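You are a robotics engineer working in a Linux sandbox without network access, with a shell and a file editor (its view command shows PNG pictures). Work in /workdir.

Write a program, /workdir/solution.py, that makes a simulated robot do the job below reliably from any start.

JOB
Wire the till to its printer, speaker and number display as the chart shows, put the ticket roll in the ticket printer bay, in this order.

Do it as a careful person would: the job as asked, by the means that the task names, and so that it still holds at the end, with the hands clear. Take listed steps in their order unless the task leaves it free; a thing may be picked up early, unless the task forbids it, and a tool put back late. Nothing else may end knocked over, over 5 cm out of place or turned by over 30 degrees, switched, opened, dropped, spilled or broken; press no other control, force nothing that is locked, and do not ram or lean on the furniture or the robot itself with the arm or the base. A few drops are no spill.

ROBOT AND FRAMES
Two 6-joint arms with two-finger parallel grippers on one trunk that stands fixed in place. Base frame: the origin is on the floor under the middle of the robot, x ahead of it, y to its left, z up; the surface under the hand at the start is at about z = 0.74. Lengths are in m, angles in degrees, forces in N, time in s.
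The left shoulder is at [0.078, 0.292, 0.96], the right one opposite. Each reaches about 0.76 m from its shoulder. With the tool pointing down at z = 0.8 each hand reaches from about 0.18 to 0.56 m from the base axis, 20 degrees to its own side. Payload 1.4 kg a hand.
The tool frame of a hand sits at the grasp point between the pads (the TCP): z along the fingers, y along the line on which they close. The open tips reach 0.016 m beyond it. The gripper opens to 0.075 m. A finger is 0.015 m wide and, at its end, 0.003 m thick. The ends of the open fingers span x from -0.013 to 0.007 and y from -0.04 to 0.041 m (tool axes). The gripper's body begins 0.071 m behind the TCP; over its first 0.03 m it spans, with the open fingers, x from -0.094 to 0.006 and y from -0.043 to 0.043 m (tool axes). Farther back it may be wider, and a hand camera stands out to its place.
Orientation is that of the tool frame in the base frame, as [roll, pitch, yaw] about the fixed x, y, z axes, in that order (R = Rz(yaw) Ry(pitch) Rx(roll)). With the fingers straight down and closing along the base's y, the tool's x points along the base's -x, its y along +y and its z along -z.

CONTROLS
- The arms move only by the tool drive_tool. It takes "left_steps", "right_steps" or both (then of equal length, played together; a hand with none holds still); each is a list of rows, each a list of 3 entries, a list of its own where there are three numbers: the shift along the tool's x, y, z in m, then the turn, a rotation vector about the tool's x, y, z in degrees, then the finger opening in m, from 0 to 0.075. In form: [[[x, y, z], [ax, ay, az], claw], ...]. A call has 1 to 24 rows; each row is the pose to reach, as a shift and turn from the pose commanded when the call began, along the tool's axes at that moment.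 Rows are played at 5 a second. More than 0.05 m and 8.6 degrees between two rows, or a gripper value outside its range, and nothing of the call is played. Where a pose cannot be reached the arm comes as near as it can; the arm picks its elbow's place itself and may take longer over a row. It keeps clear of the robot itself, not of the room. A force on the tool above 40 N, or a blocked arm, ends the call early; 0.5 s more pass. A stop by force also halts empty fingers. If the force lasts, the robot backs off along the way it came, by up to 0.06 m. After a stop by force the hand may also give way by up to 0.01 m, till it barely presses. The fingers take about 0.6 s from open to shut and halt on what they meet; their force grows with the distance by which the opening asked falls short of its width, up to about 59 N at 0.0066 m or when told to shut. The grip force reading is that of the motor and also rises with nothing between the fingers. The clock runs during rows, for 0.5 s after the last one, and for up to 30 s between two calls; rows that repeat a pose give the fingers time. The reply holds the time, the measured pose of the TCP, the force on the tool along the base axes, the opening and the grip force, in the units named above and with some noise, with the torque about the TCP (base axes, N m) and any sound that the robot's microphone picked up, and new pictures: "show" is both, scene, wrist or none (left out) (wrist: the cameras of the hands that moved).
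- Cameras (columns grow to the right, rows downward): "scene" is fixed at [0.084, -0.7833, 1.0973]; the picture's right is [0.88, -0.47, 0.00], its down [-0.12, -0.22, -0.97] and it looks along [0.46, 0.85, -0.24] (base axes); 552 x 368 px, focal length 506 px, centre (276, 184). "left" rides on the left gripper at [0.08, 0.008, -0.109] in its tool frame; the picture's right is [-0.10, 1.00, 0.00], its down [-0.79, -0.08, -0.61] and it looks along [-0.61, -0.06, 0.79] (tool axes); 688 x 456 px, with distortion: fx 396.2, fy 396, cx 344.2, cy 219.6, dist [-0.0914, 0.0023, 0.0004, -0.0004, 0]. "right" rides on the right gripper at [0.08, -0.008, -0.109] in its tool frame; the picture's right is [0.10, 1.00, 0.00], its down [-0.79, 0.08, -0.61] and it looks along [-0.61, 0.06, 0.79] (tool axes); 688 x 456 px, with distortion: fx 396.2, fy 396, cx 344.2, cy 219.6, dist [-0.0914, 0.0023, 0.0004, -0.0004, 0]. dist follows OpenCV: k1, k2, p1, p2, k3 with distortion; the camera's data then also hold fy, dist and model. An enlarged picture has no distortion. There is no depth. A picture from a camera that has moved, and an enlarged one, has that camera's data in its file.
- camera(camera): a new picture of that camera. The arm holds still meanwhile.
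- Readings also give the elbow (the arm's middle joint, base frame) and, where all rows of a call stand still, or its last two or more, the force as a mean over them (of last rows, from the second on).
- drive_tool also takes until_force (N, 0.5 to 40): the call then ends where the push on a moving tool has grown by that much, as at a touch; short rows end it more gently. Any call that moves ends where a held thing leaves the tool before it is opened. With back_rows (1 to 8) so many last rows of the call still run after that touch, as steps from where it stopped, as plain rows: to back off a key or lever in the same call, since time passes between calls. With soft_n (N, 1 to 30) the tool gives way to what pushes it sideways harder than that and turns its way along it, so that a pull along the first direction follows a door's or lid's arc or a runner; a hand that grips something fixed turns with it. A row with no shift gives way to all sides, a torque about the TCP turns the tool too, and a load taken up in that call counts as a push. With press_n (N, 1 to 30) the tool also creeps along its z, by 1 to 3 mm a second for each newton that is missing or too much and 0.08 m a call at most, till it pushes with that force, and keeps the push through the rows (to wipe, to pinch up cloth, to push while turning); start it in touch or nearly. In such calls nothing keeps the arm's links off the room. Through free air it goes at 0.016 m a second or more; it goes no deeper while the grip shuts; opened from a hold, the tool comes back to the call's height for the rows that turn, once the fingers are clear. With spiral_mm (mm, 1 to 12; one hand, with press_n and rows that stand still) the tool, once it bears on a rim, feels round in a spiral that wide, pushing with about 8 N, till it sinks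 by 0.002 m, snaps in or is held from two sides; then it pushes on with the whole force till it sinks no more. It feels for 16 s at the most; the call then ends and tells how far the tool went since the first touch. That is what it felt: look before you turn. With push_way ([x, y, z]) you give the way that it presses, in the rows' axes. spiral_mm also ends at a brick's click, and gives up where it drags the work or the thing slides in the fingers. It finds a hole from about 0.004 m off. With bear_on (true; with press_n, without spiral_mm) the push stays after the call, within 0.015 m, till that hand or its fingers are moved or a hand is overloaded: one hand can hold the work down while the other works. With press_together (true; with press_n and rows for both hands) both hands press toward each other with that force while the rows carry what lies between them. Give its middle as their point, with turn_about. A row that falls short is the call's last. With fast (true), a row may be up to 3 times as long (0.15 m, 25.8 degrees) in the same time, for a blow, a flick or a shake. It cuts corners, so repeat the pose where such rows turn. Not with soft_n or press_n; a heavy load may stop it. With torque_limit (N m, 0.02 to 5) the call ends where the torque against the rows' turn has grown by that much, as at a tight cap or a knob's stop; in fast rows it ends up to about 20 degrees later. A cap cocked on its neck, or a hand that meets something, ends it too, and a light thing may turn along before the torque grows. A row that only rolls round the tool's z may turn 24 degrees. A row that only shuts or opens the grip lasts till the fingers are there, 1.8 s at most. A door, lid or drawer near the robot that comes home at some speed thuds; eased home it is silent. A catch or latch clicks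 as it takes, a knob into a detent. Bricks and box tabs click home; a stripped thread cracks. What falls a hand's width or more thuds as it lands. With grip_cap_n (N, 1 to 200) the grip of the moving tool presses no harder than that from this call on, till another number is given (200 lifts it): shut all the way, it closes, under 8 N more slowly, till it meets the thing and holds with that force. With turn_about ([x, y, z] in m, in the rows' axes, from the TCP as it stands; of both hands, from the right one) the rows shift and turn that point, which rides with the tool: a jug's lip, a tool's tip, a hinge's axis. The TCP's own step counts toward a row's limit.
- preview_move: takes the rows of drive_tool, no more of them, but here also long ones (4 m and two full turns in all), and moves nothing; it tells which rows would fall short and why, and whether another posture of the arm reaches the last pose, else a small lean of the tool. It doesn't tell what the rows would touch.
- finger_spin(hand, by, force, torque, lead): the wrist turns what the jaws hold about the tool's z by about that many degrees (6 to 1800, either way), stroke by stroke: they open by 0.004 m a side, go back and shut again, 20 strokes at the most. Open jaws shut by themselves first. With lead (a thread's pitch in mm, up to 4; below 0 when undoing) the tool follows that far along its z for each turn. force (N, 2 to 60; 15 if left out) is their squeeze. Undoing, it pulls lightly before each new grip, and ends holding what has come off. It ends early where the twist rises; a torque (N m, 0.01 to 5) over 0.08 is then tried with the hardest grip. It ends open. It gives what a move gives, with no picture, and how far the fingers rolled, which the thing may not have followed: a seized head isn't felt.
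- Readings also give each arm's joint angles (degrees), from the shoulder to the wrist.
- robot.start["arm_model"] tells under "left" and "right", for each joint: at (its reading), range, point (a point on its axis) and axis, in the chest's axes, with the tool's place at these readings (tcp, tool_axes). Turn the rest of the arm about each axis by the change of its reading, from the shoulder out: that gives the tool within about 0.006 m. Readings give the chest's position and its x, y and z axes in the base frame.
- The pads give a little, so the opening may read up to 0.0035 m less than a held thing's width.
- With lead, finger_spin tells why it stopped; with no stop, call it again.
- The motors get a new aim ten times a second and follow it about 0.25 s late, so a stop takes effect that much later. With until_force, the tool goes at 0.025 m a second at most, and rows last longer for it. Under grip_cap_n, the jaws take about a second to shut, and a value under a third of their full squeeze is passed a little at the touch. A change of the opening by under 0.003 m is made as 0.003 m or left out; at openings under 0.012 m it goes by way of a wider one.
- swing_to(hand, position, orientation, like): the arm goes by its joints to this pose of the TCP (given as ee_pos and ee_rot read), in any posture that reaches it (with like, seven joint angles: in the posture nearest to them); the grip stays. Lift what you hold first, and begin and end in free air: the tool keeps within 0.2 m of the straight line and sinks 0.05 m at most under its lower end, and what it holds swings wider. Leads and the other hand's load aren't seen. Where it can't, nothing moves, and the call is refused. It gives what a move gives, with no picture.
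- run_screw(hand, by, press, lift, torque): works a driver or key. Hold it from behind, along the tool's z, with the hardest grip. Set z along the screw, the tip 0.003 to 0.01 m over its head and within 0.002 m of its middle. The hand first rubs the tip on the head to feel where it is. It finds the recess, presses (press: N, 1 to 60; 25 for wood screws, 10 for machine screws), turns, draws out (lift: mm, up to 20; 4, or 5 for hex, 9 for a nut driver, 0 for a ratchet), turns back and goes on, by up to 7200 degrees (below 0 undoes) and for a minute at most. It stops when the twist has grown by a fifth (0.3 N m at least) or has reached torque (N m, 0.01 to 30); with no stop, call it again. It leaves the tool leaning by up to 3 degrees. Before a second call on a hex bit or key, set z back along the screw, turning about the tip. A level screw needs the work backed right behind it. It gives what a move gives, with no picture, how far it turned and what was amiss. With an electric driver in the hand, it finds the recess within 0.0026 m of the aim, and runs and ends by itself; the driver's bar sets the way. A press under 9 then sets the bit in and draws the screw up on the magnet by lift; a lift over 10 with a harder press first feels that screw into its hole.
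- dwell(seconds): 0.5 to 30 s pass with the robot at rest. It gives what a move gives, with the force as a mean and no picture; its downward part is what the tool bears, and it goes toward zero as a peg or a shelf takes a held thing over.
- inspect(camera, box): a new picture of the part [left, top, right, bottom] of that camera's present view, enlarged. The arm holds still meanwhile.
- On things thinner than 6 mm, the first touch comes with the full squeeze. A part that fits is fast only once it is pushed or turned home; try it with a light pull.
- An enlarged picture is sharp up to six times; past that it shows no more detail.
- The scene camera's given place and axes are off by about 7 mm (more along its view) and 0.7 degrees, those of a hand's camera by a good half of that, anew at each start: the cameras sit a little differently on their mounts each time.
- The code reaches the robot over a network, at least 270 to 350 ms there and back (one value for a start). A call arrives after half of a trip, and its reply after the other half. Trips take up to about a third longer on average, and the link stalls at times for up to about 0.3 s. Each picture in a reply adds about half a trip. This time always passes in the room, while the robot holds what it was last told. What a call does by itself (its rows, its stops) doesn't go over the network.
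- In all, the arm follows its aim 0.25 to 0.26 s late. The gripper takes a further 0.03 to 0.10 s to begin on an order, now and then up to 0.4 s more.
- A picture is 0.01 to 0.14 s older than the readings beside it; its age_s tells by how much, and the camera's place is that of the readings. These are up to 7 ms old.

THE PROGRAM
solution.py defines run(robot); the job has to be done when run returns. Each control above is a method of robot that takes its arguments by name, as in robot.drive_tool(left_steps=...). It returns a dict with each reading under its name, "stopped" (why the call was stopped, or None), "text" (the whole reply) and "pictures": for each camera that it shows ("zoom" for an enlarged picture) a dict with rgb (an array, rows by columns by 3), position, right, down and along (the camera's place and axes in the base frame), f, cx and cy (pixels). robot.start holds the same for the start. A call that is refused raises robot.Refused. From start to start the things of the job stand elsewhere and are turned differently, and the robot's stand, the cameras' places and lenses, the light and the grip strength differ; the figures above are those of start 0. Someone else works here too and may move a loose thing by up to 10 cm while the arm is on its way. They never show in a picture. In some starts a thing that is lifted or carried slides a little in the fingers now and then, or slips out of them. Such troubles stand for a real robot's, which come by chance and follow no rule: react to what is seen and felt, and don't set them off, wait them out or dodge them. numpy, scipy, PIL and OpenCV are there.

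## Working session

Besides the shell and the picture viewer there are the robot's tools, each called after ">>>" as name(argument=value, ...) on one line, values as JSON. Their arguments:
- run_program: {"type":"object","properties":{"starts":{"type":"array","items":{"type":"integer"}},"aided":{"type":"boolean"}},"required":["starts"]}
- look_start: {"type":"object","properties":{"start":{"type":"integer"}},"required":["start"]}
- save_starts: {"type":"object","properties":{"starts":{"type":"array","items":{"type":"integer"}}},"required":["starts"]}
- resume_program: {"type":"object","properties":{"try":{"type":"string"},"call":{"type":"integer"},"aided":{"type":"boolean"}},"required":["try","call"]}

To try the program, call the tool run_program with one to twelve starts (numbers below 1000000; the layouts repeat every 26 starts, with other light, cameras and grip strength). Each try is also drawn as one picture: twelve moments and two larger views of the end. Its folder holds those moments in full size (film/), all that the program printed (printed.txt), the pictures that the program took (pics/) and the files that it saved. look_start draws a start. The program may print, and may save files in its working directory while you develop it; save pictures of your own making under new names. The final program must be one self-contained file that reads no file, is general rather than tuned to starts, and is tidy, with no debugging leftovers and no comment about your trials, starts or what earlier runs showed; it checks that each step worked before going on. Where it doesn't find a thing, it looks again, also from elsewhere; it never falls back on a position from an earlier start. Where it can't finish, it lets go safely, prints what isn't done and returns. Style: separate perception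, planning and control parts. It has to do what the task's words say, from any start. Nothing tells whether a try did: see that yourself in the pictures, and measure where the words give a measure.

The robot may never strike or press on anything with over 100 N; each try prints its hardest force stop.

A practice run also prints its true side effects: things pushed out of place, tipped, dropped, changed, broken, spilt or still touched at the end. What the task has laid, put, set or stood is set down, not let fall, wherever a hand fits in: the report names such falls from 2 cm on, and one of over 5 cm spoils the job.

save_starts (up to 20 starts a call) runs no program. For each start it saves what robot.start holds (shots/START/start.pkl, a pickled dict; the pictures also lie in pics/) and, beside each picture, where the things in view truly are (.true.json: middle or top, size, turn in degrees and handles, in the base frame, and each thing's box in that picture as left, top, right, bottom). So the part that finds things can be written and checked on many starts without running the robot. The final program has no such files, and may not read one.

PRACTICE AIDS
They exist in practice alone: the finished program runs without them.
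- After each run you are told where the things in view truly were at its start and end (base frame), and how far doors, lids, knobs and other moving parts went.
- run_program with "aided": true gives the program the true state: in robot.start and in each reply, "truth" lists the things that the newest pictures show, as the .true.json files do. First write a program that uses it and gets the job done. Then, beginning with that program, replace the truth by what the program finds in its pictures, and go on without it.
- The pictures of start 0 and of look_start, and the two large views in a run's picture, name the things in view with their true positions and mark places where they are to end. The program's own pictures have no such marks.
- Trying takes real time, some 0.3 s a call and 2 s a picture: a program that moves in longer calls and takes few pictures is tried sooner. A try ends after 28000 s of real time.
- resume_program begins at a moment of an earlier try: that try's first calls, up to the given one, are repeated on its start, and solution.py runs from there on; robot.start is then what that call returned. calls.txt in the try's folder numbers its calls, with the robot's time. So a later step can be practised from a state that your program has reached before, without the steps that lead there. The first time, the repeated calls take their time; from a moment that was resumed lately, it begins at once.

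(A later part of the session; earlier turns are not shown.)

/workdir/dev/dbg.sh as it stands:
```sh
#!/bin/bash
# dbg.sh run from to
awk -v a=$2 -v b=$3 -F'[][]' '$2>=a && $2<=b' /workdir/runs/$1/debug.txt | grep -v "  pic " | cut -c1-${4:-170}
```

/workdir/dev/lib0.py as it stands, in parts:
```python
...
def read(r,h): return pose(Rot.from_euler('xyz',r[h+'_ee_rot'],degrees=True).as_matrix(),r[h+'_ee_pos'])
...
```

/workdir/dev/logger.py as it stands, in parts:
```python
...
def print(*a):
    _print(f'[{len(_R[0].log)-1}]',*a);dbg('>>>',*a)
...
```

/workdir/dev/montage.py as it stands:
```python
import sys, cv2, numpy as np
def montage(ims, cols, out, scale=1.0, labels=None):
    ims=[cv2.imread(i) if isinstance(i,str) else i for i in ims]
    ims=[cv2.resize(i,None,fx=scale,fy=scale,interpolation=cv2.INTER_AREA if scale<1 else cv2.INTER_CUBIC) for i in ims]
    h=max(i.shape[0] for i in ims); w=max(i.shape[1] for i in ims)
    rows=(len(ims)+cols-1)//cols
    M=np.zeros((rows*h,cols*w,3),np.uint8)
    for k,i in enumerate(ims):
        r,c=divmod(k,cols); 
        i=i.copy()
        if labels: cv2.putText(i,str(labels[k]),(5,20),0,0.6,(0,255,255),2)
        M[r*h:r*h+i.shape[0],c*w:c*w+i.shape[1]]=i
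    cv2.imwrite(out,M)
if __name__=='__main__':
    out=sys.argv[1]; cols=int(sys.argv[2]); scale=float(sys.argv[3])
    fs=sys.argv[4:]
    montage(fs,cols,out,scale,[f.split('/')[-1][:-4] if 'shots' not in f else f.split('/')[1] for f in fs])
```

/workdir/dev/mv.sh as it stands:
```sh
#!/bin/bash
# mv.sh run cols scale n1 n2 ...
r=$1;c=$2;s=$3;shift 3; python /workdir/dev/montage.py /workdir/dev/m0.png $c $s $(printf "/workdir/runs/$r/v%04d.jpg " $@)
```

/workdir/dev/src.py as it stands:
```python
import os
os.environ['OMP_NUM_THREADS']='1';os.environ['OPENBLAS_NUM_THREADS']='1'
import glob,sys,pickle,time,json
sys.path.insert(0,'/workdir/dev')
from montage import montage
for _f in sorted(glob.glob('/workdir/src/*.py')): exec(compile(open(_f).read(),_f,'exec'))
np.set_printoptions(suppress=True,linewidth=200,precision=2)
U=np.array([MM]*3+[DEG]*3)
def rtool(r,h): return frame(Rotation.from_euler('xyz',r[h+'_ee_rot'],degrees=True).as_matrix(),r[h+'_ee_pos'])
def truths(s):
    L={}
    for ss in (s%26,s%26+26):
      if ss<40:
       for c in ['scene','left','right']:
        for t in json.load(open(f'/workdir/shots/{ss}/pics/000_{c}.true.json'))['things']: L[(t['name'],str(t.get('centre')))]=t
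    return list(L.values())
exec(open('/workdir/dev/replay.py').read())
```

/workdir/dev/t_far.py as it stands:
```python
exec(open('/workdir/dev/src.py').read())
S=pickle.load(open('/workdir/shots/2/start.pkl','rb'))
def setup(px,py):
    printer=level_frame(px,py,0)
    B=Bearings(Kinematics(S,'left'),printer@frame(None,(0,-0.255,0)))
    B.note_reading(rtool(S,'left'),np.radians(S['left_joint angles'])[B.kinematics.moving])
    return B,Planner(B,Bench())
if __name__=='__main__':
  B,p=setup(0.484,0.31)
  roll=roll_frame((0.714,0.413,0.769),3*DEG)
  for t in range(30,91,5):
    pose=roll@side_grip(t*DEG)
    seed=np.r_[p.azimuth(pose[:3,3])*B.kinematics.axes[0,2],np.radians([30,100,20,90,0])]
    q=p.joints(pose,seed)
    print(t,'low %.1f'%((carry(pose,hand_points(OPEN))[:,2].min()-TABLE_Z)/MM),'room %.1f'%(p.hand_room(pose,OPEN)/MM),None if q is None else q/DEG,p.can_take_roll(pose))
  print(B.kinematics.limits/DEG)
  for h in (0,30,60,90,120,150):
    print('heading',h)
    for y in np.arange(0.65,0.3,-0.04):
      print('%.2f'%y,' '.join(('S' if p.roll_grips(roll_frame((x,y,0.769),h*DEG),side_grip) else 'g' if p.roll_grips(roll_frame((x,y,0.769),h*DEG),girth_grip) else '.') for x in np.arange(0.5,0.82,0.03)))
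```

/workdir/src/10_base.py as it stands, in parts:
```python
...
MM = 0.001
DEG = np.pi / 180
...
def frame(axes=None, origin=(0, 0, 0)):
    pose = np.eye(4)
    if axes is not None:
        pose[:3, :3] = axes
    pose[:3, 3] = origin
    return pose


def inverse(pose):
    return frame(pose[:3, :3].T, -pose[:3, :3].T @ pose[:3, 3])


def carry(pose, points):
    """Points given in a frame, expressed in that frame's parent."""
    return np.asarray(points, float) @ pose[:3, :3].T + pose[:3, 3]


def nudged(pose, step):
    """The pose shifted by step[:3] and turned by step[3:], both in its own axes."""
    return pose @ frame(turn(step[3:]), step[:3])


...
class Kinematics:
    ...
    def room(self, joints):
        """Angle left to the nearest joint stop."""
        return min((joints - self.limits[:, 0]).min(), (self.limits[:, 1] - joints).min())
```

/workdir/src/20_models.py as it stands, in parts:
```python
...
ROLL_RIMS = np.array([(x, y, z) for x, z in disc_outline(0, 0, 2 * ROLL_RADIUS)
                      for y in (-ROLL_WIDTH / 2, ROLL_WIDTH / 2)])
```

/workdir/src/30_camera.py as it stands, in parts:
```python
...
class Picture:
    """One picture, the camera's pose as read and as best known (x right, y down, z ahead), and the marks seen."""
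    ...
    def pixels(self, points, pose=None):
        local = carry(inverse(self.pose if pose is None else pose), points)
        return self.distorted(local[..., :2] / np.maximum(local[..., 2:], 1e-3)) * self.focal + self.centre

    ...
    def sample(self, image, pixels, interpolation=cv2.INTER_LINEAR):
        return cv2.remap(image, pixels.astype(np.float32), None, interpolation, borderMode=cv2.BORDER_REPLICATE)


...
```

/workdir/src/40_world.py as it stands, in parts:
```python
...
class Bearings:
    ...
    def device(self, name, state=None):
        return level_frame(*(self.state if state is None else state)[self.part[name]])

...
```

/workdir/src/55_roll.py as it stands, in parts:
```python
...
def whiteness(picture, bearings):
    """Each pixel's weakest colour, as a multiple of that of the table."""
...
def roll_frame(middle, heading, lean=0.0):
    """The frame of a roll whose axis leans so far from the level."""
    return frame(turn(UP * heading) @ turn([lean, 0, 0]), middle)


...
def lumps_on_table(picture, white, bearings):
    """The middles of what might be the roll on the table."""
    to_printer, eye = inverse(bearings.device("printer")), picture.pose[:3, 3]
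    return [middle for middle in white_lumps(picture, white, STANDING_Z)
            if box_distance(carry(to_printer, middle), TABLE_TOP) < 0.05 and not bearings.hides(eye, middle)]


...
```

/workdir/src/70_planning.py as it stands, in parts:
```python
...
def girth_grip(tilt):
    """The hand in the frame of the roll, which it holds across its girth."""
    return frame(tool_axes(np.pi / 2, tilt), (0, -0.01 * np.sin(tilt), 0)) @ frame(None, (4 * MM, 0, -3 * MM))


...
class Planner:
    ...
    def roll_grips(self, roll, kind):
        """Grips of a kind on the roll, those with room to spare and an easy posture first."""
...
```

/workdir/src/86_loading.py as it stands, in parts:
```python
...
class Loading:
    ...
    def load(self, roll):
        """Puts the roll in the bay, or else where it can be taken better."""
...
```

>>> run_program(starts=[0,1,2,3,4,5,6,7,8,9,10,11], aided=true)

```text
start 0: the program ran to its end; ended at 86 s after 54 calls; force stops 0; side effects: ticket roll was dropped, not set down; ticket roll was let fall 11 cm into its place; picture: runs/045_start0/film.png
truly, at the start (base frame, m): blue lead middle [0.355, 0.242, 0.743]; blue plug middle [0.43, 0.139, 0.746], turned -102.0 degrees; blue plug middle [0.465, 0.305, 0.746], turned -102.0 degrees; green lead middle [0.318, -0.036, 0.744]; green plug middle [0.416, -0.01, 0.746], turned -115.0 degrees; green plug middle [0.361, -0.127, 0.746], turned -114.0 degrees; red lead middle [0.335, -0.114, 0.743]; red plug middle [0.448, 0.067, 0.746], turned -86.0 degrees; red plug middle [0.48, -0.275, 0.746], turned -87.0 degrees; ticket roll middle [0.442, 0.464, 0.773], turned -27.0 degrees; roll holder middle [0.442, 0.464, 0.745], turned -27.0 degrees
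truly, at the end (base frame, m): blue lead middle [0.355, 0.242, 0.743]; blue plug middle [0.43, 0.139, 0.746], turned -102.0 degrees; blue plug middle [0.465, 0.305, 0.746], turned -102.0 degrees; green lead middle [0.318, -0.036, 0.744]; green plug middle [0.416, -0.01, 0.746], turned -115.0 degrees; green plug middle [0.361, -0.127, 0.746], turned -114.0 degrees; red lead middle [0.335, -0.114, 0.743]; red plug middle [0.448, 0.067, 0.746], turned -86.0 degrees; red plug middle [0.48, -0.275, 0.746], turned -87.0 degrees; ticket roll middle [0.584, 0.4, 0.769], turned -90.0 degrees; ticket printer bay top [0.584, 0.31, 0.82], turned -90.0 degrees; roll holder middle [0.441, 0.464, 0.745], turned -27.0 degrees
[27] DROP at [-8. 90. 57.]
[27] Trying again, as dropped.
[35] Trying again, as the left hand cannot take the roll.
[39] Trying again, as the left hand cannot take the roll.
[43] Trying again, as the left hand cannot take the roll.
[47] Trying again, as the left hand cannot take the roll.
[51] Trying again, as the left hand cannot take the roll.
[54] Not done: putting the roll in the bay.
[54] real time 121 cpu 17

start 1: the program ran to its end; ended at 139 s after 80 calls; force stops 0; side effects: none; picture: runs/045_start1/film.png
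truly, at the start (base frame, m): blue lead middle [0.395, 0.258, 0.743]; blue plug middle [0.465, 0.151, 0.746], turned -105.0 degrees; blue plug middle [0.509, 0.316, 0.746], turned -105.0 degrees; green lead middle [0.353, -0.106, 0.743]; green plug middle [0.425, -0.034, 0.746], turned -85.0 degrees; green plug middle [0.437, -0.163, 0.746], turned -85.0 degrees; red lead middle [0.213, -0.141, 0.72]; red plug middle [0.344, 0.022, 0.746], turned -94.0 degrees; red plug middle [0.322, -0.321, 0.747], turned -93.0 degrees; ticket roll middle [0.495, 0.435, 0.773], turned 15.0 degrees; ticket printer bay top [0.584, 0.21, 0.82], turned -90.0 degrees; roll holder middle [0.495, 0.435, 0.745], turned 15.0 degrees
truly, at the end (base frame, m): blue lead middle [0.395, 0.258, 0.743]; blue plug middle [0.465, 0.151, 0.746], turned -105.0 degrees; blue plug middle [0.509, 0.316, 0.746], turned -105.0 degrees; green lead middle [0.353, -0.106, 0.743]; green plug middle [0.425, -0.034, 0.746], turned -85.0 degrees; green plug middle [0.437, -0.163, 0.746], turned -85.0 degrees; red lead middle [0.213, -0.141, 0.72]; red plug middle [0.344, 0.022, 0.746], turned -94.0 degrees; red plug middle [0.322, -0.321, 0.747], turned -93.0 degrees; ticket roll middle [0.587, 0.21, 0.849], turned -90.0 degrees; ticket printer bay top [0.584, 0.21, 0.82], turned -90.0 degrees; roll holder middle [0.485, 0.444, 0.745], turned 12.0 degrees
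[27] DROP at [-64. 178.  23.]
[27] Trying again, as dropped.
[80] The job is done.
[80] real time 179 cpu 19

start 2: the program ran to its end; ended at 129 s after 82 calls; force stops 0; side effects: none; picture: runs/045_start2/film.png
truly, at the start (base frame, m): blue lead middle [0.3, 0.289, 0.743]; blue plug middle [0.378, 0.188, 0.746], turned -100.0 degrees; blue plug middle [0.409, 0.355, 0.746], turned -101.0 degrees; green lead middle [0.334, -0.162, 0.743]; green plug middle [0.372, -0.068, 0.746], turned -62.0 degrees; green plug middle [0.433, -0.183, 0.746], turned -62.0 degrees; red lead middle [0.28, -0.154, 0.742]; red plug middle [0.399, 0.025, 0.746], turned -87.0 degrees; red plug middle [0.417, -0.32, 0.746], turned -87.0 degrees; ticket roll middle [0.448, 0.442, 0.773], turned 132.0 degrees; ticket printer bay top [0.534, 0.31, 0.82], turned -90.0 degrees; roll holder middle [0.449, 0.442, 0.745], turned 132.0 degrees; cream till middle [0.642, 0.038, 0.808], turned -96.0 degrees
truly, at the end (base frame, m): blue lead middle [0.3, 0.289, 0.743]; blue plug middle [0.378, 0.188, 0.746], turned -100.0 degrees; blue plug middle [0.409, 0.355, 0.746], turned -101.0 degrees; green lead middle [0.334, -0.162, 0.743]; green plug middle [0.372, -0.068, 0.746], turned -62.0 degrees; green plug middle [0.433, -0.183, 0.746], turned -62.0 degrees; red lead middle [0.28, -0.154, 0.742]; red plug middle [0.399, 0.025, 0.746], turned -87.0 degrees; red plug middle [0.417, -0.32, 0.746], turned -87.0 degrees; ticket roll middle [0.539, 0.31, 0.849], turned 90.0 degrees; ticket printer bay top [0.534, 0.31, 0.82], turned -90.0 degrees; roll holder middle [0.449, 0.442, 0.745], turned 132.0 degrees
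[28] DROP at [-9. -1. 56.]
[28] Trying again, as dropped.
[82] The job is done.
[82] real time 182 cpu 19

start 3: the program ran to its end; ended at 115 s after 74 calls; force stops 0; side effects: none; picture: runs/045_start3/film.png
truly, at the start (base frame, m): blue lead middle [0.308, -0.029, 0.743]; blue plug middle [0.394, -0.124, 0.746], turned -96.0 degrees; blue plug middle [0.412, 0.045, 0.746], turned -96.0 degrees; green lead middle [0.314, -0.271, 0.743]; green plug middle [0.351, -0.176, 0.746], turned -61.0 degrees; green plug middle [0.412, -0.293, 0.746], turned -62.0 degrees; red lead middle [0.265, -0.351, 0.742]; red plug middle [0.423, -0.205, 0.746], turned -97.0 degrees; red plug middle [0.36, -0.543, 0.746], turned -100.0 degrees; ticket roll middle [0.332, 0.216, 0.773], turned -68.0 degrees; ticket printer bay top [0.534, 0.06, 0.82], turned -90.0 degrees; roll holder middle [0.331, 0.216, 0.745], turned -68.0 degrees; cream till middle [0.647, -0.198, 0.808], turned -92.0 degrees
truly, at the end (base frame, m): blue lead middle [0.308, -0.029, 0.743]; blue plug middle [0.394, -0.124, 0.746], turned -96.0 degrees; blue plug middle [0.412, 0.045, 0.746], turned -96.0 degrees; green lead middle [0.314, -0.271, 0.743]; green plug middle [0.351, -0.176, 0.746], turned -61.0 degrees; green plug middle [0.412, -0.293, 0.746], turned -62.0 degrees; red lead middle [0.265, -0.351, 0.742]; red plug middle [0.423, -0.205, 0.746], turned -97.0 degrees; red plug middle [0.36, -0.543, 0.746], turned -100.0 degrees; ticket roll middle [0.534, 0.059, 0.849], turned -90.0 degrees; ticket printer bay top [0.534, 0.06, 0.82], turned -90.0 degrees; cream till middle [0.647, -0.198, 0.808], turned -92.0 degrees
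[37] DROP at [-210.  155.   -7.]
[37] Trying again, as dropped.
[74] The job is done.
[74] real time 168 cpu 21

start 4: the program ran to its end; ended at 88 s after 56 calls; force stops 0; side effects: none; picture: runs/045_start4/film.png
truly, at the start (base frame, m): blue lead middle [0.331, 0.229, 0.743]; blue plug middle [0.417, 0.134, 0.746], turned -96.0 degrees; blue plug middle [0.436, 0.303, 0.746], turned -96.0 degrees; green lead middle [0.338, -0.155, 0.743]; green plug middle [0.399, -0.074, 0.746], turned -77.0 degrees; green plug middle [0.428, -0.201, 0.746], turned -77.0 degrees; red lead middle [0.294, -0.169, 0.742]; red plug middle [0.43, -0.002, 0.746], turned -93.0 degrees; red plug middle [0.415, -0.347, 0.746], turned -93.0 degrees; ticket roll middle [0.441, 0.448, 0.773], turned -103.0 degrees; ticket printer bay top [0.534, 0.26, 0.82], turned -90.0 degrees; roll holder middle [0.441, 0.448, 0.745], turned -103.0 degrees
truly, at the end (base frame, m): blue lead middle [0.331, 0.229, 0.743]; blue plug middle [0.417, 0.134, 0.746], turned -96.0 degrees; blue plug middle [0.436, 0.303, 0.746], turned -96.0 degrees; green lead middle [0.338, -0.155, 0.743]; green plug middle [0.399, -0.074, 0.746], turned -77.0 degrees; green plug middle [0.428, -0.201, 0.746], turned -77.0 degrees; red lead middle [0.294, -0.169, 0.742]; red plug middle [0.43, -0.002, 0.746], turned -93.0 degrees; red plug middle [0.415, -0.347, 0.746], turned -93.0 degrees; ticket roll middle [0.533, 0.258, 0.849], turned -90.0 degrees; ticket printer bay top [0.534, 0.26, 0.82], turned -90.0 degrees; roll holder middle [0.44, 0.447, 0.745], turned -103.0 degrees
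[23] DROP at [-103.  189.    3.]
[23] Trying again, as dropped.
[56] The job is done.
[56] real time 124 cpu 17

start 5: the program ran to its end; ended at 81 s after 52 calls; force stops 0; side effects: ticket roll was dropped, not set down; ticket roll was let fall 11 cm into its place; picture: runs/045_start5/film.png
truly, at the start (base frame, m): blue lead middle [0.363, 0.193, 0.743]; blue plug middle [0.484, 0.153, 0.746], turned -66.0 degrees; blue plug middle [0.416, 0.309, 0.746], turned -66.0 degrees; green lead middle [0.363, 0.006, 0.743]; green plug middle [0.458, 0.041, 0.746], turned -110.0 degrees; green plug middle [0.415, -0.081, 0.746], turned -110.0 degrees; red lead middle [0.229, -0.079, 0.731]; red plug middle [0.341, 0.103, 0.746], turned -86.0 degrees; red plug middle [0.366, -0.241, 0.746], turned -86.0 degrees; ticket roll middle [0.437, 0.485, 0.773], turned 52.0 degrees; ticket printer bay top [0.584, 0.36, 0.82], turned -90.0 degrees; roll holder middle [0.437, 0.485, 0.745], turned 52.0 degrees
truly, at the end (base frame, m): blue lead middle [0.363, 0.193, 0.743]; blue plug middle [0.484, 0.153, 0.746], turned -66.0 degrees; blue plug middle [0.416, 0.309, 0.746], turned -66.0 degrees; green lead middle [0.363, 0.006, 0.743]; green plug middle [0.458, 0.041, 0.746], turned -110.0 degrees; green plug middle [0.415, -0.081, 0.746], turned -110.0 degrees; red lead middle [0.229, -0.079, 0.731]; red plug middle [0.341, 0.103, 0.746], turned -86.0 degrees; red plug middle [0.366, -0.241, 0.746], turned -86.0 degrees; ticket roll middle [0.576, 0.452, 0.769], turned 87.0 degrees; ticket printer bay top [0.584, 0.36, 0.82], turned -90.0 degrees; roll holder middle [0.437, 0.484, 0.745], turned 52.0 degrees
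[25] DROP at [-5. 88. 57.]
[25] Trying again, as dropped.
[33] Trying again, as the left hand cannot take the roll.
[37] Trying again, as the left hand cannot take the roll.
[41] Trying again, as the left hand cannot take the roll.
[45] Trying again, as the left hand cannot take the roll.
[49] Trying again, as the left hand cannot take the roll.
[52] Not done: putting the roll in the bay.
[52] real time 117 cpu 16

start 6: the program ran to its end; ended at 101 s after 66 calls; force stops 0; side effects: none; picture: runs/045_start6/film.png
truly, at the start (base frame, m): blue lead middle [0.358, 0.087, 0.743]; blue plug middle [0.419, -0.025, 0.746], turned -110.0 degrees; blue plug middle [0.476, 0.135, 0.746], turned -110.0 degrees; green lead middle [0.336, -0.154, 0.743]; green plug middle [0.436, -0.137, 0.746], turned -121.0 degrees; green plug middle [0.369, -0.249, 0.746], turned -121.0 degrees; red lead middle [0.302, -0.231, 0.742]; red plug middle [0.452, -0.078, 0.746], turned -98.0 degrees; red plug middle [0.406, -0.42, 0.746], turned -98.0 degrees; ticket roll middle [0.489, 0.343, 0.773], turned 85.0 degrees; roll holder middle [0.49, 0.343, 0.745], turned 85.0 degrees
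truly, at the end (base frame, m): blue lead middle [0.358, 0.087, 0.743]; blue plug middle [0.419, -0.025, 0.746], turned -110.0 degrees; blue plug middle [0.476, 0.135, 0.746], turned -110.0 degrees; green lead middle [0.336, -0.154, 0.743]; green plug middle [0.436, -0.137, 0.746], turned -121.0 degrees; green plug middle [0.369, -0.249, 0.746], turned -121.0 degrees; red lead middle [0.302, -0.231, 0.742]; red plug middle [0.452, -0.078, 0.746], turned -98.0 degrees; red plug middle [0.406, -0.42, 0.746], turned -98.0 degrees; ticket roll middle [0.589, 0.21, 0.849], turned 90.0 degrees; ticket printer bay top [0.584, 0.21, 0.82], turned -90.0 degrees; roll holder middle [0.49, 0.343, 0.745], turned 85.0 degrees
[28] DROP at [-9. 29. 56.]
[28] Trying again, as dropped.
[66] The job is done.
[66] real time 146 cpu 18

start 7: the program ran to its end; ended at 97 s after 59 calls; force stops 0; side effects: none; picture: runs/045_start7/film.png
truly, at the start (base frame, m): blue lead middle [0.285, 0.135, 0.743]; blue plug middle [0.355, 0.028, 0.746], turned -105.0 degrees; blue plug middle [0.399, 0.192, 0.746], turned -105.0 degrees; green lead middle [0.275, -0.25, 0.743]; green plug middle [0.325, -0.162, 0.746], turned -70.0 degrees; green plug middle [0.37, -0.284, 0.746], turned -70.0 degrees; red lead middle [0.281, -0.271, 0.742]; red plug middle [0.418, -0.106, 0.746], turned -93.0 degrees; red plug middle [0.4, -0.45, 0.746], turned -93.0 degrees; ticket roll middle [0.501, 0.416, 0.773], turned 102.0 degrees; ticket printer bay top [0.534, 0.16, 0.82], turned -90.0 degrees; roll holder middle [0.502, 0.416, 0.745], turned 102.0 degrees; cream till middle [0.643, -0.121, 0.808], turned -97.0 degrees
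truly, at the end (base frame, m): blue lead middle [0.285, 0.135, 0.743]; blue plug middle [0.355, 0.028, 0.746], turned -105.0 degrees; blue plug middle [0.399, 0.192, 0.746], turned -105.0 degrees; green lead middle [0.275, -0.25, 0.743]; green plug middle [0.325, -0.162, 0.746], turned -70.0 degrees; green plug middle [0.37, -0.284, 0.746], turned -70.0 degrees; red lead middle [0.281, -0.271, 0.742]; red plug middle [0.418, -0.106, 0.746], turned -93.0 degrees; red plug middle [0.4, -0.45, 0.746], turned -93.0 degrees; ticket roll middle [0.534, 0.16, 0.849], turned 90.0 degrees; ticket printer bay top [0.534, 0.16, 0.82], turned -90.0 degrees; roll holder middle [0.499, 0.417, 0.745], turned 102.0 degrees
[25] DROP at [-41. 256.  -6.]
[25] Trying again, as dropped.
[59] The job is done.
[59] real time 138 cpu 16

start 8: the program ran to its end; ended at 137 s after 91 calls; force stops 0; side effects: none; picture: runs/045_start8/film.png
truly, at the start (base frame, m): blue lead middle [0.34, 0.32, 0.743]; blue plug middle [0.442, 0.244, 0.746], turned -85.0 degrees; blue plug middle [0.427, 0.413, 0.746], turned -85.0 degrees; green lead middle [0.38, -0.064, 0.743]; green plug middle [0.444, 0.014, 0.746], turned -80.0 degrees; green plug middle [0.468, -0.114, 0.746], turned -80.0 degrees; red lead middle [0.299, -0.069, 0.742]; red plug middle [0.404, 0.118, 0.746], turned -83.0 degrees; red plug middle [0.449, -0.224, 0.746], turned -83.0 degrees; ticket roll middle [0.445, 0.479, 0.773], turned 158.0 degrees; ticket printer bay top [0.584, 0.36, 0.82], turned -90.0 degrees; roll holder middle [0.445, 0.48, 0.745], turned 158.0 degrees; cream till middle [0.671, 0.103, 0.808], turned -89.0 degrees
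truly, at the end (base frame, m): blue lead middle [0.34, 0.32, 0.743]; blue plug middle [0.442, 0.244, 0.746], turned -85.0 degrees; blue plug middle [0.427, 0.413, 0.746], turned -85.0 degrees; green lead middle [0.38, -0.064, 0.743]; green plug middle [0.444, 0.014, 0.746], turned -80.0 degrees; green plug middle [0.468, -0.114, 0.746], turned -80.0 degrees; red lead middle [0.299, -0.069, 0.742]; red plug middle [0.404, 0.118, 0.746], turned -83.0 degrees; red plug middle [0.449, -0.224, 0.746], turned -83.0 degrees; ticket roll middle [0.586, 0.358, 0.849], turned 90.0 degrees; ticket printer bay top [0.584, 0.36, 0.82], turned -90.0 degrees; roll holder middle [0.444, 0.48, 0.745], turned 158.0 degrees
[21] Trying again, as the left hand cannot make out the printer.
[50] DROP at [-49.  98.  42.]
[50] Trying again, as dropped.
[91] The job is done.
[91] real time 191 cpu 25

start 9: the program ran to its end; ended at 118 s after 68 calls; force stops 0; side effects: none; picture: runs/045_start9/film.png
truly, at the start (base frame, m): blue lead middle [0.356, 0.072, 0.743]; blue plug middle [0.471, 0.017, 0.746], turned -74.0 degrees; blue plug middle [0.424, 0.18, 0.746], turned -74.0 degrees; green lead middle [0.363, -0.203, 0.743]; green plug middle [0.43, -0.128, 0.746], turned -82.0 degrees; green plug middle [0.449, -0.257, 0.746], turned -82.0 degrees; red lead middle [0.299, -0.21, 0.742]; red plug middle [0.411, -0.026, 0.746], turned -85.0 degrees; red plug middle [0.443, -0.369, 0.746], turned -85.0 degrees; ticket roll middle [0.449, 0.293, 0.773], turned 7.0 degrees; ticket printer bay top [0.584, 0.21, 0.82], turned -90.0 degrees; roll holder middle [0.449, 0.293, 0.745], turned 7.0 degrees; cream till middle [0.684, -0.037, 0.808], turned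 -87.0 degrees
truly, at the end (base frame, m): green lead middle [0.363, -0.203, 0.743]; green plug middle [0.43, -0.128, 0.746], turned -82.0 degrees; green plug middle [0.449, -0.257, 0.746], turned -82.0 degrees; red lead middle [0.299, -0.21, 0.742]; red plug middle [0.443, -0.369, 0.746], turned -85.0 degrees; ticket roll middle [0.586, 0.21, 0.849], turned 90.0 degrees; ticket printer bay top [0.584, 0.21, 0.82], turned -90.0 degrees
[27] DROP at [-96.  88.  65.]
[27] Trying again, as dropped.
[68] The job is done.
[68] real time 168 cpu 20

start 10: the program ran to its end; ended at 192 s after 116 calls; force stops 2, the hardest at 40 N; side effects: none; picture: runs/045_start10/film.png
truly, at the start (base frame, m): blue lead middle [0.311, 0.118, 0.743]; blue plug middle [0.377, 0.008, 0.746], turned -107.0 degrees; blue plug middle [0.427, 0.171, 0.746], turned -107.0 degrees; green lead middle [0.221, -0.184, 0.744]; green plug middle [0.244, -0.082, 0.746], turned -50.0 degrees; green plug middle [0.318, -0.189, 0.746], turned -50.0 degrees; red lead middle [0.244, -0.246, 0.742]; red plug middle [0.393, -0.092, 0.746], turned -98.0 degrees; red plug middle [0.347, -0.434, 0.746], turned -98.0 degrees; ticket roll middle [0.31, 0.407, 0.773], turned 13.0 degrees; roll holder middle [0.31, 0.406, 0.745], turned 13.0 degrees; cream till middle [0.64, -0.076, 0.808], turned -84.0 degrees
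truly, at the end (base frame, m): blue lead middle [0.311, 0.118, 0.743]; blue plug middle [0.377, 0.008, 0.746], turned -107.0 degrees; blue plug middle [0.427, 0.171, 0.746], turned -107.0 degrees; green lead middle [0.221, -0.184, 0.744]; green plug middle [0.244, -0.082, 0.746], turned -50.0 degrees; green plug middle [0.318, -0.189, 0.746], turned -50.0 degrees; red lead middle [0.244, -0.246, 0.742]; red plug middle [0.393, -0.092, 0.746], turned -98.0 degrees; red plug middle [0.347, -0.434, 0.746], turned -98.0 degrees; ticket roll middle [0.538, 0.16, 0.849], turned -90.0 degrees; ticket printer bay top [0.534, 0.16, 0.82], turned -90.0 degrees; roll holder middle [0.311, 0.407, 0.745], turned 13.0 degrees
[45] DROP at [-186.  216.   14.]
[45] Trying again, as dropped.
[55] Trying again, as the left arm did not get there: stopped in row 1 (left hand): the force on the tool passed its limit at 40 N (the readings are from after the stop); the commanded pose is now the measured one.
[57] Going on, though the left arm did not get there: stopped in row 4 (left hand): the force on the tool passed its limit at 40 N (the readings are from after the stop); the commanded pose is now the measured one.
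[116] The job is done.
[116] real time 262 cpu 30

start 11: the program ran to its end; ended at 111 s after 68 calls; force stops 0; side effects: none; picture: runs/045_start11/film.png
truly, at the start (base frame, m): blue lead middle [0.341, 0.206, 0.743]; blue plug middle [0.453, 0.144, 0.746], turned -77.0 degrees; blue plug middle [0.415, 0.31, 0.746], turned -77.0 degrees; green lead middle [0.343, -0.042, 0.743]; green plug middle [0.4, 0.042, 0.746], turned -74.0 degrees; green plug middle [0.436, -0.083, 0.746], turned -74.0 degrees; red lead middle [0.291, -0.051, 0.743]; red plug middle [0.386, 0.144, 0.747], turned -78.0 degrees; red plug middle [0.448, -0.198, 0.746], turned -80.0 degrees; ticket roll middle [0.554, 0.474, 0.773], turned -10.0 degrees; ticket printer bay top [0.584, 0.36, 0.82], turned -90.0 degrees; roll holder middle [0.554, 0.474, 0.745], turned -10.0 degrees; cream till middle [0.676, 0.109, 0.808], turned -88.0 degrees
truly, at the end (base frame, m): blue lead middle [0.341, 0.206, 0.743]; blue plug middle [0.453, 0.144, 0.746], turned -77.0 degrees; blue plug middle [0.415, 0.31, 0.746], turned -77.0 degrees; green lead middle [0.343, -0.042, 0.743]; green plug middle [0.4, 0.042, 0.746], turned -74.0 degrees; green plug middle [0.436, -0.083, 0.746], turned -74.0 degrees; red lead middle [0.291, -0.051, 0.743]; red plug middle [0.386, 0.144, 0.747], turned -78.0 degrees; red plug middle [0.448, -0.198, 0.746], turned -80.0 degrees; ticket roll middle [0.583, 0.359, 0.849], turned -90.0 degrees; ticket printer bay top [0.584, 0.36, 0.82], turned -90.0 degrees; roll holder middle [0.549, 0.474, 0.745], turned -10.0 degrees
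[25] DROP at [-34. 109.   4.]
[25] Trying again, as dropped.
[26] Going on, though the left arm cannot reach.
[68] The job is done.
[68] real time 157 cpu 20
```

```bash
cd /workdir && dev/dbg.sh 045_start10 0 75 220 | sed 's/array//g'
```

```text
[5]   roll_on_table None [] [([0.31, 0.407, 0.773], 13.0, 2)]
[5]   roll_on_printer None [] [([0.31, 0.407, 0.773], 13.0, 2)]
[8]   roll_on_table None [31. 19. 21. 24.] [([0.31, 0.407, 0.773], 13.0, 2)]
[8]   roll_on_printer None [] [([0.31, 0.407, 0.773], 13.0, 2)]
[11]   roll_on_table None [23. 21. 23. 19. 24. 20. 22. 22.] [([0.31, 0.407, 0.773], 13.0, 2)]
[11]   roll_on_printer None [] [([0.31, 0.407, 0.773], 13.0, 2)]
[14]   roll_on_table ('(326,409,782.8,h103)', 'lean 0', ([-235.7,  238.9,  -66.2])) [97. 97. 30. 25. 44. 30. 12. 27.] [([0.31, 0.407, 0.773], 13.0, 2)]
[14] STUDY left the blue lead into the printer
[20]  device (469,158,740.0,h0) off [-0.   0.6  0.3  4.   0.3 -0.5] mount [ 2.  -0.7  1.8  0.1 -0.1 -0.1]
[23]   roll_on_table None [52. 30. 22. 20. 64. 64. 28. 40.] [([0.31, 0.407, 0.773], 13.0, 2)]
[23]   roll_on_printer None [] [([0.31, 0.407, 0.773], 13.0, 2)]
[28]   roll_on_table None [28. 34. 31. 25.] [([0.31, 0.407, 0.773], 13.0, 2)]
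[28]   roll_on_printer None [] [([0.31, 0.407, 0.773], 13.0, 2)]
[32]   roll_on_table ('(291,412,774.4,h103)', 'lean 0', ([-227.7,  254.2,  -74.6])) [99. 99. 27. 29. 99. 99. 29. 28. 40. 45. 49. 36.] [([0.31, 0.407, 0.773], 13.0, 2)]
[33] ROLL PICK (291,412,774.4,h103) lean 0 side tilt 20
[36]   roll near (291,409,774.5,h103) [-3.3  0.5  0.2  0.7  0.   0. ] [96.1 96.1] [([0.31, 0.407, 0.773], 13.0, 2)]
[38]   roll near (291,410,773.7,h102) [ 0.8  0.1 -0.9  0.2 -0.  -0.3] [89.4 89.4] [([0.31, 0.407, 0.773], 13.0, 2)]
[40]   roll near (290,411,773.5,h102) [ 1.2  0.4 -0.2  0.2  0.   0.1] [82.7 82.7] [([0.31, 0.407, 0.773], 13.0, 2)]
[45] >>> DROP at [-186.  216.   14.]
[45] >>> Trying again, as dropped.
[50]   roll_on_table None [16. 29. 42. 27. 44. 44. 32. 27.] [([0.333, 0.388, 0.78], 3.0, 7)]
[50]   roll_on_printer None [] [([0.333, 0.388, 0.78], 3.0, 7)]
[54]    ! [] stopped in row 1 (left hand): the force on the tool passed its limit at 40 N (the readings are from after the stop); the commanded pose is now the measured one
[55] >>> Trying again, as the left arm did not get there: stopped in row 1 (left hand): the force on the tool passed its limit at 40 N (the readings are from after the stop); the commanded pose is now the measured one.
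[56]    ! [] stopped in row 4 (left hand): the force on the tool passed its limit at 40 N (the readings are from after the stop); the commanded pose is now the measured one
[57] >>> Going on, though the left arm did not get there: stopped in row 4 (left hand): the force on the tool passed its limit at 40 N (the readings are from after the stop); the commanded pose is now the measured one.
[61]   roll_on_table None [] [([0.333, 0.388, 0.78], 3.0, 7)]
[61]   roll_on_printer None [] [([0.333, 0.388, 0.78], 3.0, 7)]
[65]   roll_on_table None [22. 13.  8. 12.  0.] [([0.333, 0.388, 0.78], 3.0, 7)]
[65]   roll_on_printer None [] [([0.333, 0.388, 0.78], 3.0, 7)]
[68]   roll_on_table None [19. 19.] [([0.333, 0.388, 0.78], 3.0, 7)]
[68]   roll_on_printer None [] [([0.333, 0.388, 0.78], 3.0, 7)]
[71]   roll_on_table None [27. 27. 24. 19. 27. 17. 25. 24. 25. 11. 27. 44. 23. 30.] [([0.333, 0.388, 0.78], 3.0, 7)]
[71]   roll_on_printer None [] [([0.333, 0.388, 0.78], 3.0, 7)]
[75]   roll_on_table None [39. 32. 31. 20.] [([0.333, 0.388, 0.78], 3.0, 7)]
[75]   roll_on_printer None [] [([0.333, 0.388, 0.78], 3.0, 7)]
```

```bash
cd /workdir && python - <<'E'
import pickle,numpy as np
L=pickle.load(open('runs/045_start10/log.pkl','rb'))
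for i in range(44,62):
    r=L[i];print(i,r['call'][0],r.get('left_ee_pos'),r.get('left_ee_rot'),r.get('left_force'),r.get('left_joint angles'),(r['text'][:150] if r['call'][0]=='preview_move' else len(r['call'][1].get('left_steps',[]))))
E
dev/mv.sh 045_start10 3 0.6 23 28 32 50 61 65
```

```text
44 drive_tool [0.3522, 0.3777, 0.8691] [-174.2, 21.9, -94.0] [-2.0, -0.5, -0.9] [-11.9, 4.0, 0.0, 126.1, 37.7, 109.2, 70.8] 4
45 dwell [0.3523, 0.3777, 0.8691] [-174.2, 21.9, -94.1] [-1.0, -0.1, -0.1] [-11.9, 4.0, 0.0, 126.1, 37.7, 109.2, 70.8] 0
46 drive_tool [0.3522, 0.3779, 0.8692] [-174.2, 21.9, -94.0] [-0.7, 0.2, 0.7] [-11.9, 4.0, 0.0, 126.1, 37.7, 109.3, 70.9] 3
47 drive_tool [0.3503, 0.3664, 0.911] [-174.3, 21.8, -94.2] [-0.6, 1.0, -1.5] [-9.8, -0.1, 0.0, 120.1, 48.6, 109.5, 72.9] 4
48 preview_move None None None None every row is in reach
49 drive_tool [0.326, 0.3649, 0.9791] [179.6, 15.2, -173.6] [-2.4, -0.9, -0.5] [-13.5, -4.1, 0.0, 108.0, 61.0, 88.6, -6.8] 12
50 drive_tool [0.3261, 0.3649, 0.9792] [179.6, 15.2, -173.6] [-2.1, -0.6, -0.7] [-13.5, -4.1, 0.0, 108.0, 61.0, 88.6, -6.8] 1
51 preview_move None None None None every row is in reach
52 drive_tool [0.6335, 0.4365, 0.9025] [-179.3, 30.8, -166.0] [-6.6, -2.0, -0.6] [-13.5, 65.0, 0.0, 25.0, 59.2, 89.5, 0.4] 10
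53 drive_tool [0.6346, 0.437, 0.9049] [-179.3, 31.2, -166.0] [-8.7, -1.9, -1.3] [-13.6, 64.9, 0.0, 24.8, 59.1, 89.5, 0.4] 1
54 drive_tool [0.6213, 0.4339, 0.8842] [-179.3, 27.1, -166.0] [-5.6, -1.3, -5.5] [-13.6, 64.5, 0.0, 29.0, 59.3, 89.5, 0.4] 1
55 dwell [0.6253, 0.4344, 0.8933] [-179.3, 29.0, -166.0] [-7.6, -1.7, 0.5] [-13.5, 62.6, 0.0, 31.3, 57.1, 89.5, 0.4] 0
56 drive_tool [0.6084, 0.4299, 0.9238] [-179.3, 27.4, -166.1] [7.9, 2.1, 2.1] [-13.5, 59.9, 0.0, 29.0, 63.7, 89.5, 0.4] 4
57 dwell [0.6086, 0.4302, 0.9218] [-179.3, 27.3, -166.0] [8.4, 2.8, 1.1] [-13.5, 60.0, 0.0, 29.2, 63.5, 89.5, 0.4] 0
58 preview_move None None None None every row is in reach
59 drive_tool [0.5507, 0.423, 0.9746] [179.5, 29.0, -174.0] [9.0, 1.1, 2.7] [-14.7, 36.9, 0.0, 59.0, 55.3, 86.3, -7.6] 3
60 drive_tool [0.5525, 0.4236, 0.9771] [179.4, 29.8, -174.0] [8.4, 2.0, 2.2] [-14.7, 36.6, 0.0, 58.9, 54.9, 86.3, -7.6] 1
61 drive_tool [0.5521, 0.4235, 0.9757] [179.5, 29.6, -174.0] [8.9, 1.9, 2.2] [-14.7, 36.6, 0.0, 59.2, 54.8, 86.3, -7.6] 1
```

View /workdir/dev/m0.png

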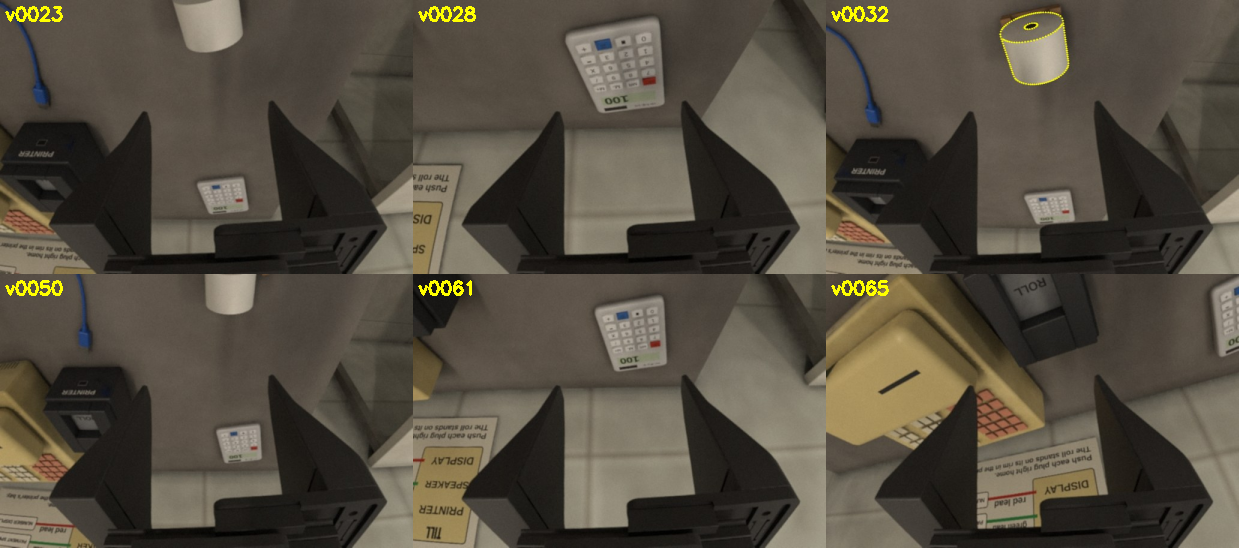

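```bash
cd /workdir && cat > dev/t_range4.py <<'E'
exec(open('/workdir/dev/src.py').read())
res=pickle.load(open('/workdir/dev/range2.pkl','rb'))
T,F=[],[]
for run,i,d,pose,b,roll,fits in res:
    P=Picture(d);P.pose=pose;white=whiteness(P,b)
    rough=np.abs(np.log(white/cv2.GaussianBlur(white,(0,0),2)))
    for l in lumps_on_table(P,white,b):
        k=np.linalg.norm(l[:2]-roll[:2])<0.07
        v=[]
        for r in (0.014,0.018):
            g=np.array(list(itertools.product(np.linspace(-r,r,15),np.linspace(-r,r,15),[0])))
            v.append(round(float(np.median(P.sample(rough,P.pixels(l+g))))*100,1))
        (T if k else F).append((v,run,i,round(float(np.linalg.norm(l-pose[:3,3])),2),carry(inverse(b.device('printer')),l)[:2].round(2).tolist()))
print('TRUE',len(T));[print(r) for r in sorted(T,reverse=True)[:6]]
print('FALSE',len(F));[print(r) for r in sorted(F)[:45]]
E
python dev/t_range4.py; dev/mv.sh 044_start1028 2 0.9 27 30
```

```text
Traceback (most recent call last):
  File "/workdir/dev/t_range4.py", line 12, in <module>
    v.append(round(float(np.median(P.sample(rough,P.pixels(l+g))))*100,1))
                                   ~~~~~~~~^^^^^^^^^^^^^^^^^^^^^
  File "/workdir/src/30_camera.py", line 53, in sample
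    return cv2.remap(image, pixels.astype(np.float32), None, interpolation, borderMode=cv2.BORDER_REPLICATE)
           ~~~~~~~~~^^^^^^^^^^^^^^^^^^^^^^^^^^^^^^^^^^^^^^^^^^^^^^^^^^^^^^^^^^^^^^^^^^^^^^^^^^^^^^^^^^^^^^^^
cv2.error: OpenCV(4.12.0) /io/opencv/modules/imgproc/src/imgwarp.cpp:1821: error: (-215:Assertion failed) ((map1.type() == CV_32FC2 || map1.type() == CV_16SC2) && map2.empty()) || (map1.type() == CV_32FC1 && map2.type() == CV_32FC1) in function 'remap'
```

View /workdir/dev/m0.png

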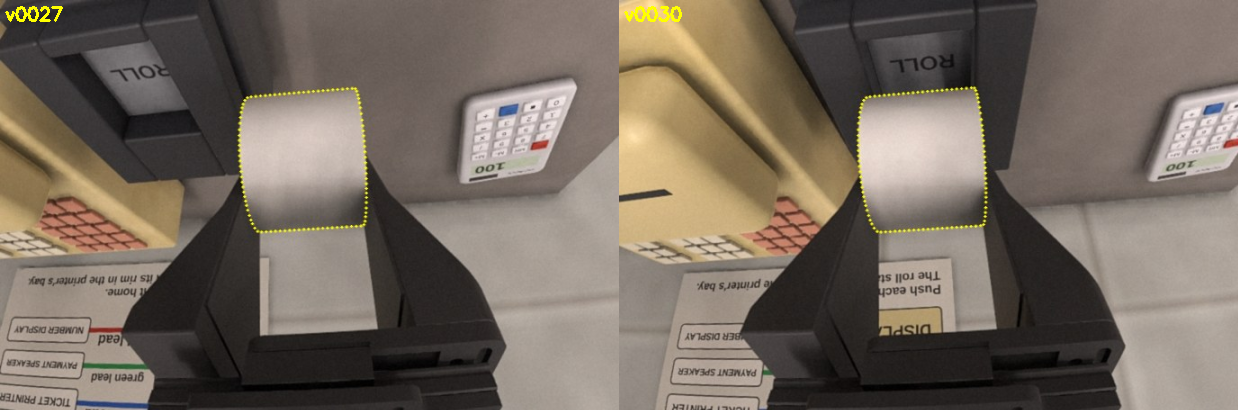

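```bash
cd /workdir && sed -i 's/P.pixels(l+g))/P.pixels(l+g)[None])/' dev/t_range4.py && python dev/t_range4.py | cut -c1-100; cat > dev/t_far2.py <<'E'
exec(open('/workdir/dev/t_far.py').read().split("if __name__")[0])
for px,py in ((0.534,0.31),(0.484,0.16)):
  B,p=setup(px,py)
  def code(roll):
    if p.room(carry(roll,ROLL_RIMS))<0: return ' '
    if p.roll_grips(roll,side_grip): return 'S'
    if p.roll_grips(roll,girth_grip): return 'g'
    for k,s in ((1,12),(2,20),(3,30)):
      for sg in (1,-1):
        up={12:0,20:4,30:9}[s]*MM
        if p.roll_grips(nudged(roll,(0,0,0,0,sg*s*DEG,0)),lambda t:girth_grip(t)@frame(None,(0,0,-up))): return str(k)
    return '.'
  print(px,py,'   headings 0, 20, -20, 50')
  for y in np.arange(0.14,0.07,-0.01):
    print('%.2f'%y,'   '.join(''.join(code(roll_frame((px+x,py+y,0.769),h*DEG)) for x in np.arange(-0.06,0.23,0.03)) for h in (0,20,-20,50)))
E
time python dev/t_far2.py
```

```text
TRUE 82
([1.0, 1.4], '040_start142', 0, 0.41, [-0.18, 0.19])
([0.8, 1.1], '035_start105', 5, 0.4, [0.01, 0.21])
([0.7, 1.3], '040_start142', 0, 0.42, [-0.17, 0.21])
([0.7, 1.0], '036_start105', 5, 0.4, [0.01, 0.21])
([0.6, 0.6], '036_start13', 333, 0.17, [-0.2, 0.06])
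([0.6, 0.6], '036_start13', 331, 0.19, [-0.2, 0.06])
FALSE 88
([0.3, 0.3], '036_start99', 294, 0.36, [-0.18, 0.32])
([0.3, 0.3], '040_start140', 0, 0.83, [0.27, -0.56])
([0.3, 0.3], '040_start140', 351, 0.25, [-0.32, 0.25])
([0.3, 0.4], '036_start99', 294, 0.4, [-0.22, 0.34])
([0.4, 0.4], '036_start99', 294, 0.3, [-0.02, 0.31])
([0.4, 0.4], '038_start121', 11, 0.59, [0.29, 0.19])
([0.4, 0.4], '038_start130', 300, 0.26, [-0.19, 0.25])
([0.4, 0.4], '038_start130', 304, 0.22, [-0.19, 0.25])
([0.4, 0.5], '037_start113', 8, 0.68, [0.32, -0.06])
([0.4, 0.5], '038_start130', 304, 0.3, [-0.02, 0.31])
([0.5, 0.5], '038_start121', 11, 0.58, [0.28, 0.13])
([0.5, 0.8], '036_start13', 333, 0.18, [-0.32, 0.09])
([0.6, 0.6], '038_start130', 304, 0.34, [0.06, 0.3])
([0.6, 0.7], '036_start13', 331, 0.32, [-0.29, 0.23])
([0.6, 0.8], '036_start13', 331, 0.2, [-0.32, 0.09])
([0.7, 0.6], '036_start13', 333, 0.32, [-0.15, 0.23])
([0.7, 0.7], '036_start13', 331, 0.38, [-0.14, 0.27])
([0.7, 0.8], '036_start13', 329, 0.23, [-0.32, 0.1])
([0.7, 0.8], '036_start13', 333, 0.34, [-0.31, 0.27])
([0.8, 0.8], '036_start13', 329, 0.44, [-0.31, 0.34])
([0.8, 0.8], '038_start130', 304, 0.33, [-0.22, 0.36])
([0.8, 0.9], '036_start13', 331, 0.37, [-0.31, 0.29])
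([0.8, 0.9], '036_start13', 333, 0.59, [0.12, 0.37])
([0.9, 0.9], '036_start13', 331, 0.41, [-0.07, 0.27])
([1.0, 0.9], '036_start13', 331, 0.45, [0.0, 0.26])
([1.0, 0.9], '036_start13', 333, 0.37, [-0.07, 0.23])
([1.0, 1.7], '036_start99', 294, 0.36, [-0.05, 0.37])
([2.1, 2.1], '036_start101', 325, 0.46, [0.14, 0.27])
([2.1, 2.2], '036_start101', 323, 0.49, [0.15, 0.27])
([2.2, 2.3], '036_start101', 327, 0.43, [0.12, 0.28])
([2.7, 2.8], '036_start99', 0, 0.63, [0.2, 0.28])
([2.7, 2.9], '040_start142', 338, 0.4, [0.16, 0.26])
([2.8, 2.7], '037_start114', 11, 0.69, [0.27, 0.29])
([2.8, 2.8], '040_start142', 340, 0.37, [0.15, 0.25])
([2.8, 3.0], '036_start101', 319, 0.5, [0.18, 0.27])
([2.8, 3.0], '037_start114', 316, 0.51, [0.18, 0.29])
([2.8, 3.1], '036_start101', 327, 0.42, [0.11, 0.25])
([3.0, 3.0], '036_start105', 5, 0.56, [0.22, 0.24])
([3.1, 3.2], '037_start114', 313, 0.5, [0.19, 0.29])
([3.2, 3.1], '040_start142', 336, 0.43, [0.17, 0.26])
([3.2, 3.3], '036_start99', 11, 0.48, [0.15, 0.28])
([3.2, 3.4], '035_start105', 5, 0.56, [0.22, 0.24])
([3.3, 3.1], '038_start121', 325, 0.37, [0.14, 0.28])
([3.3, 3.2], '040_start142', 0, 0.61, [0.12, 0.26])
([3.3, 3.8], '035_start103', 371, 0.3, [0.17, 0.29])
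0.534 0.31    headings 0, 20, -20, 50
0.14 SSSSSSSSSS   SSSSSSSSSS   SSSSSSSSSS   SSSSSgg11.
0.13 SSSSSSSSSS   SSSg112S..   SSSSSSSSSS   SSSSSggg1.
0.12 SSSS12...S   SSSg112...   SSSSSSSSSS   SSSggggg1.
0.11 SSSg11...S   SSgg112...   SSSSSSSSSS   SSSggggg1.
0.10 SSSg11....   SSgg112...   SSSS1...SS   SSgggggg..
0.09 SSgg11....   SSgg112...   SSS11.....   Sggg111...
0.08 SSgg11....   SSg    ...   SS    ....   Sg    ....
0.07 SS     ...   SS     ...   SS     ...   Sg    ....
0.484 0.16    headings 0, 20, -20, 50
0.14 SSSSSSSSSS   SSSSSSSSSS   SSSSSSSSSS   SSSSSSSggg
0.13 SSSSSSSSSS   SSSSSggSSS   SSSSSSSSSS   SSSSSSSggg
0.12 SSSSgg11SS   SSSggggg12   SSSSSSSSSS   SSSSSSSggg
0.11 SSSggg11SS   SSgggggg12   SSSSSSSSSS   SSSSSSSggg
0.10 SSSggg11SS   SSgggggg12   SSSSgg12SS   SSSgggSggg
0.09 SSgggg11SS   SSgggggg11   SSSggg12.S   Sggg11S1gg
0.08 SSgggg11SS   SSg    g11   SS    12.S   Sg    S.gg
0.07 SS     12.   SS     .11   SS     2.S   Sg    S..g
real	1m29.280s
user	1m27.658s
sys	0m0.089s
```

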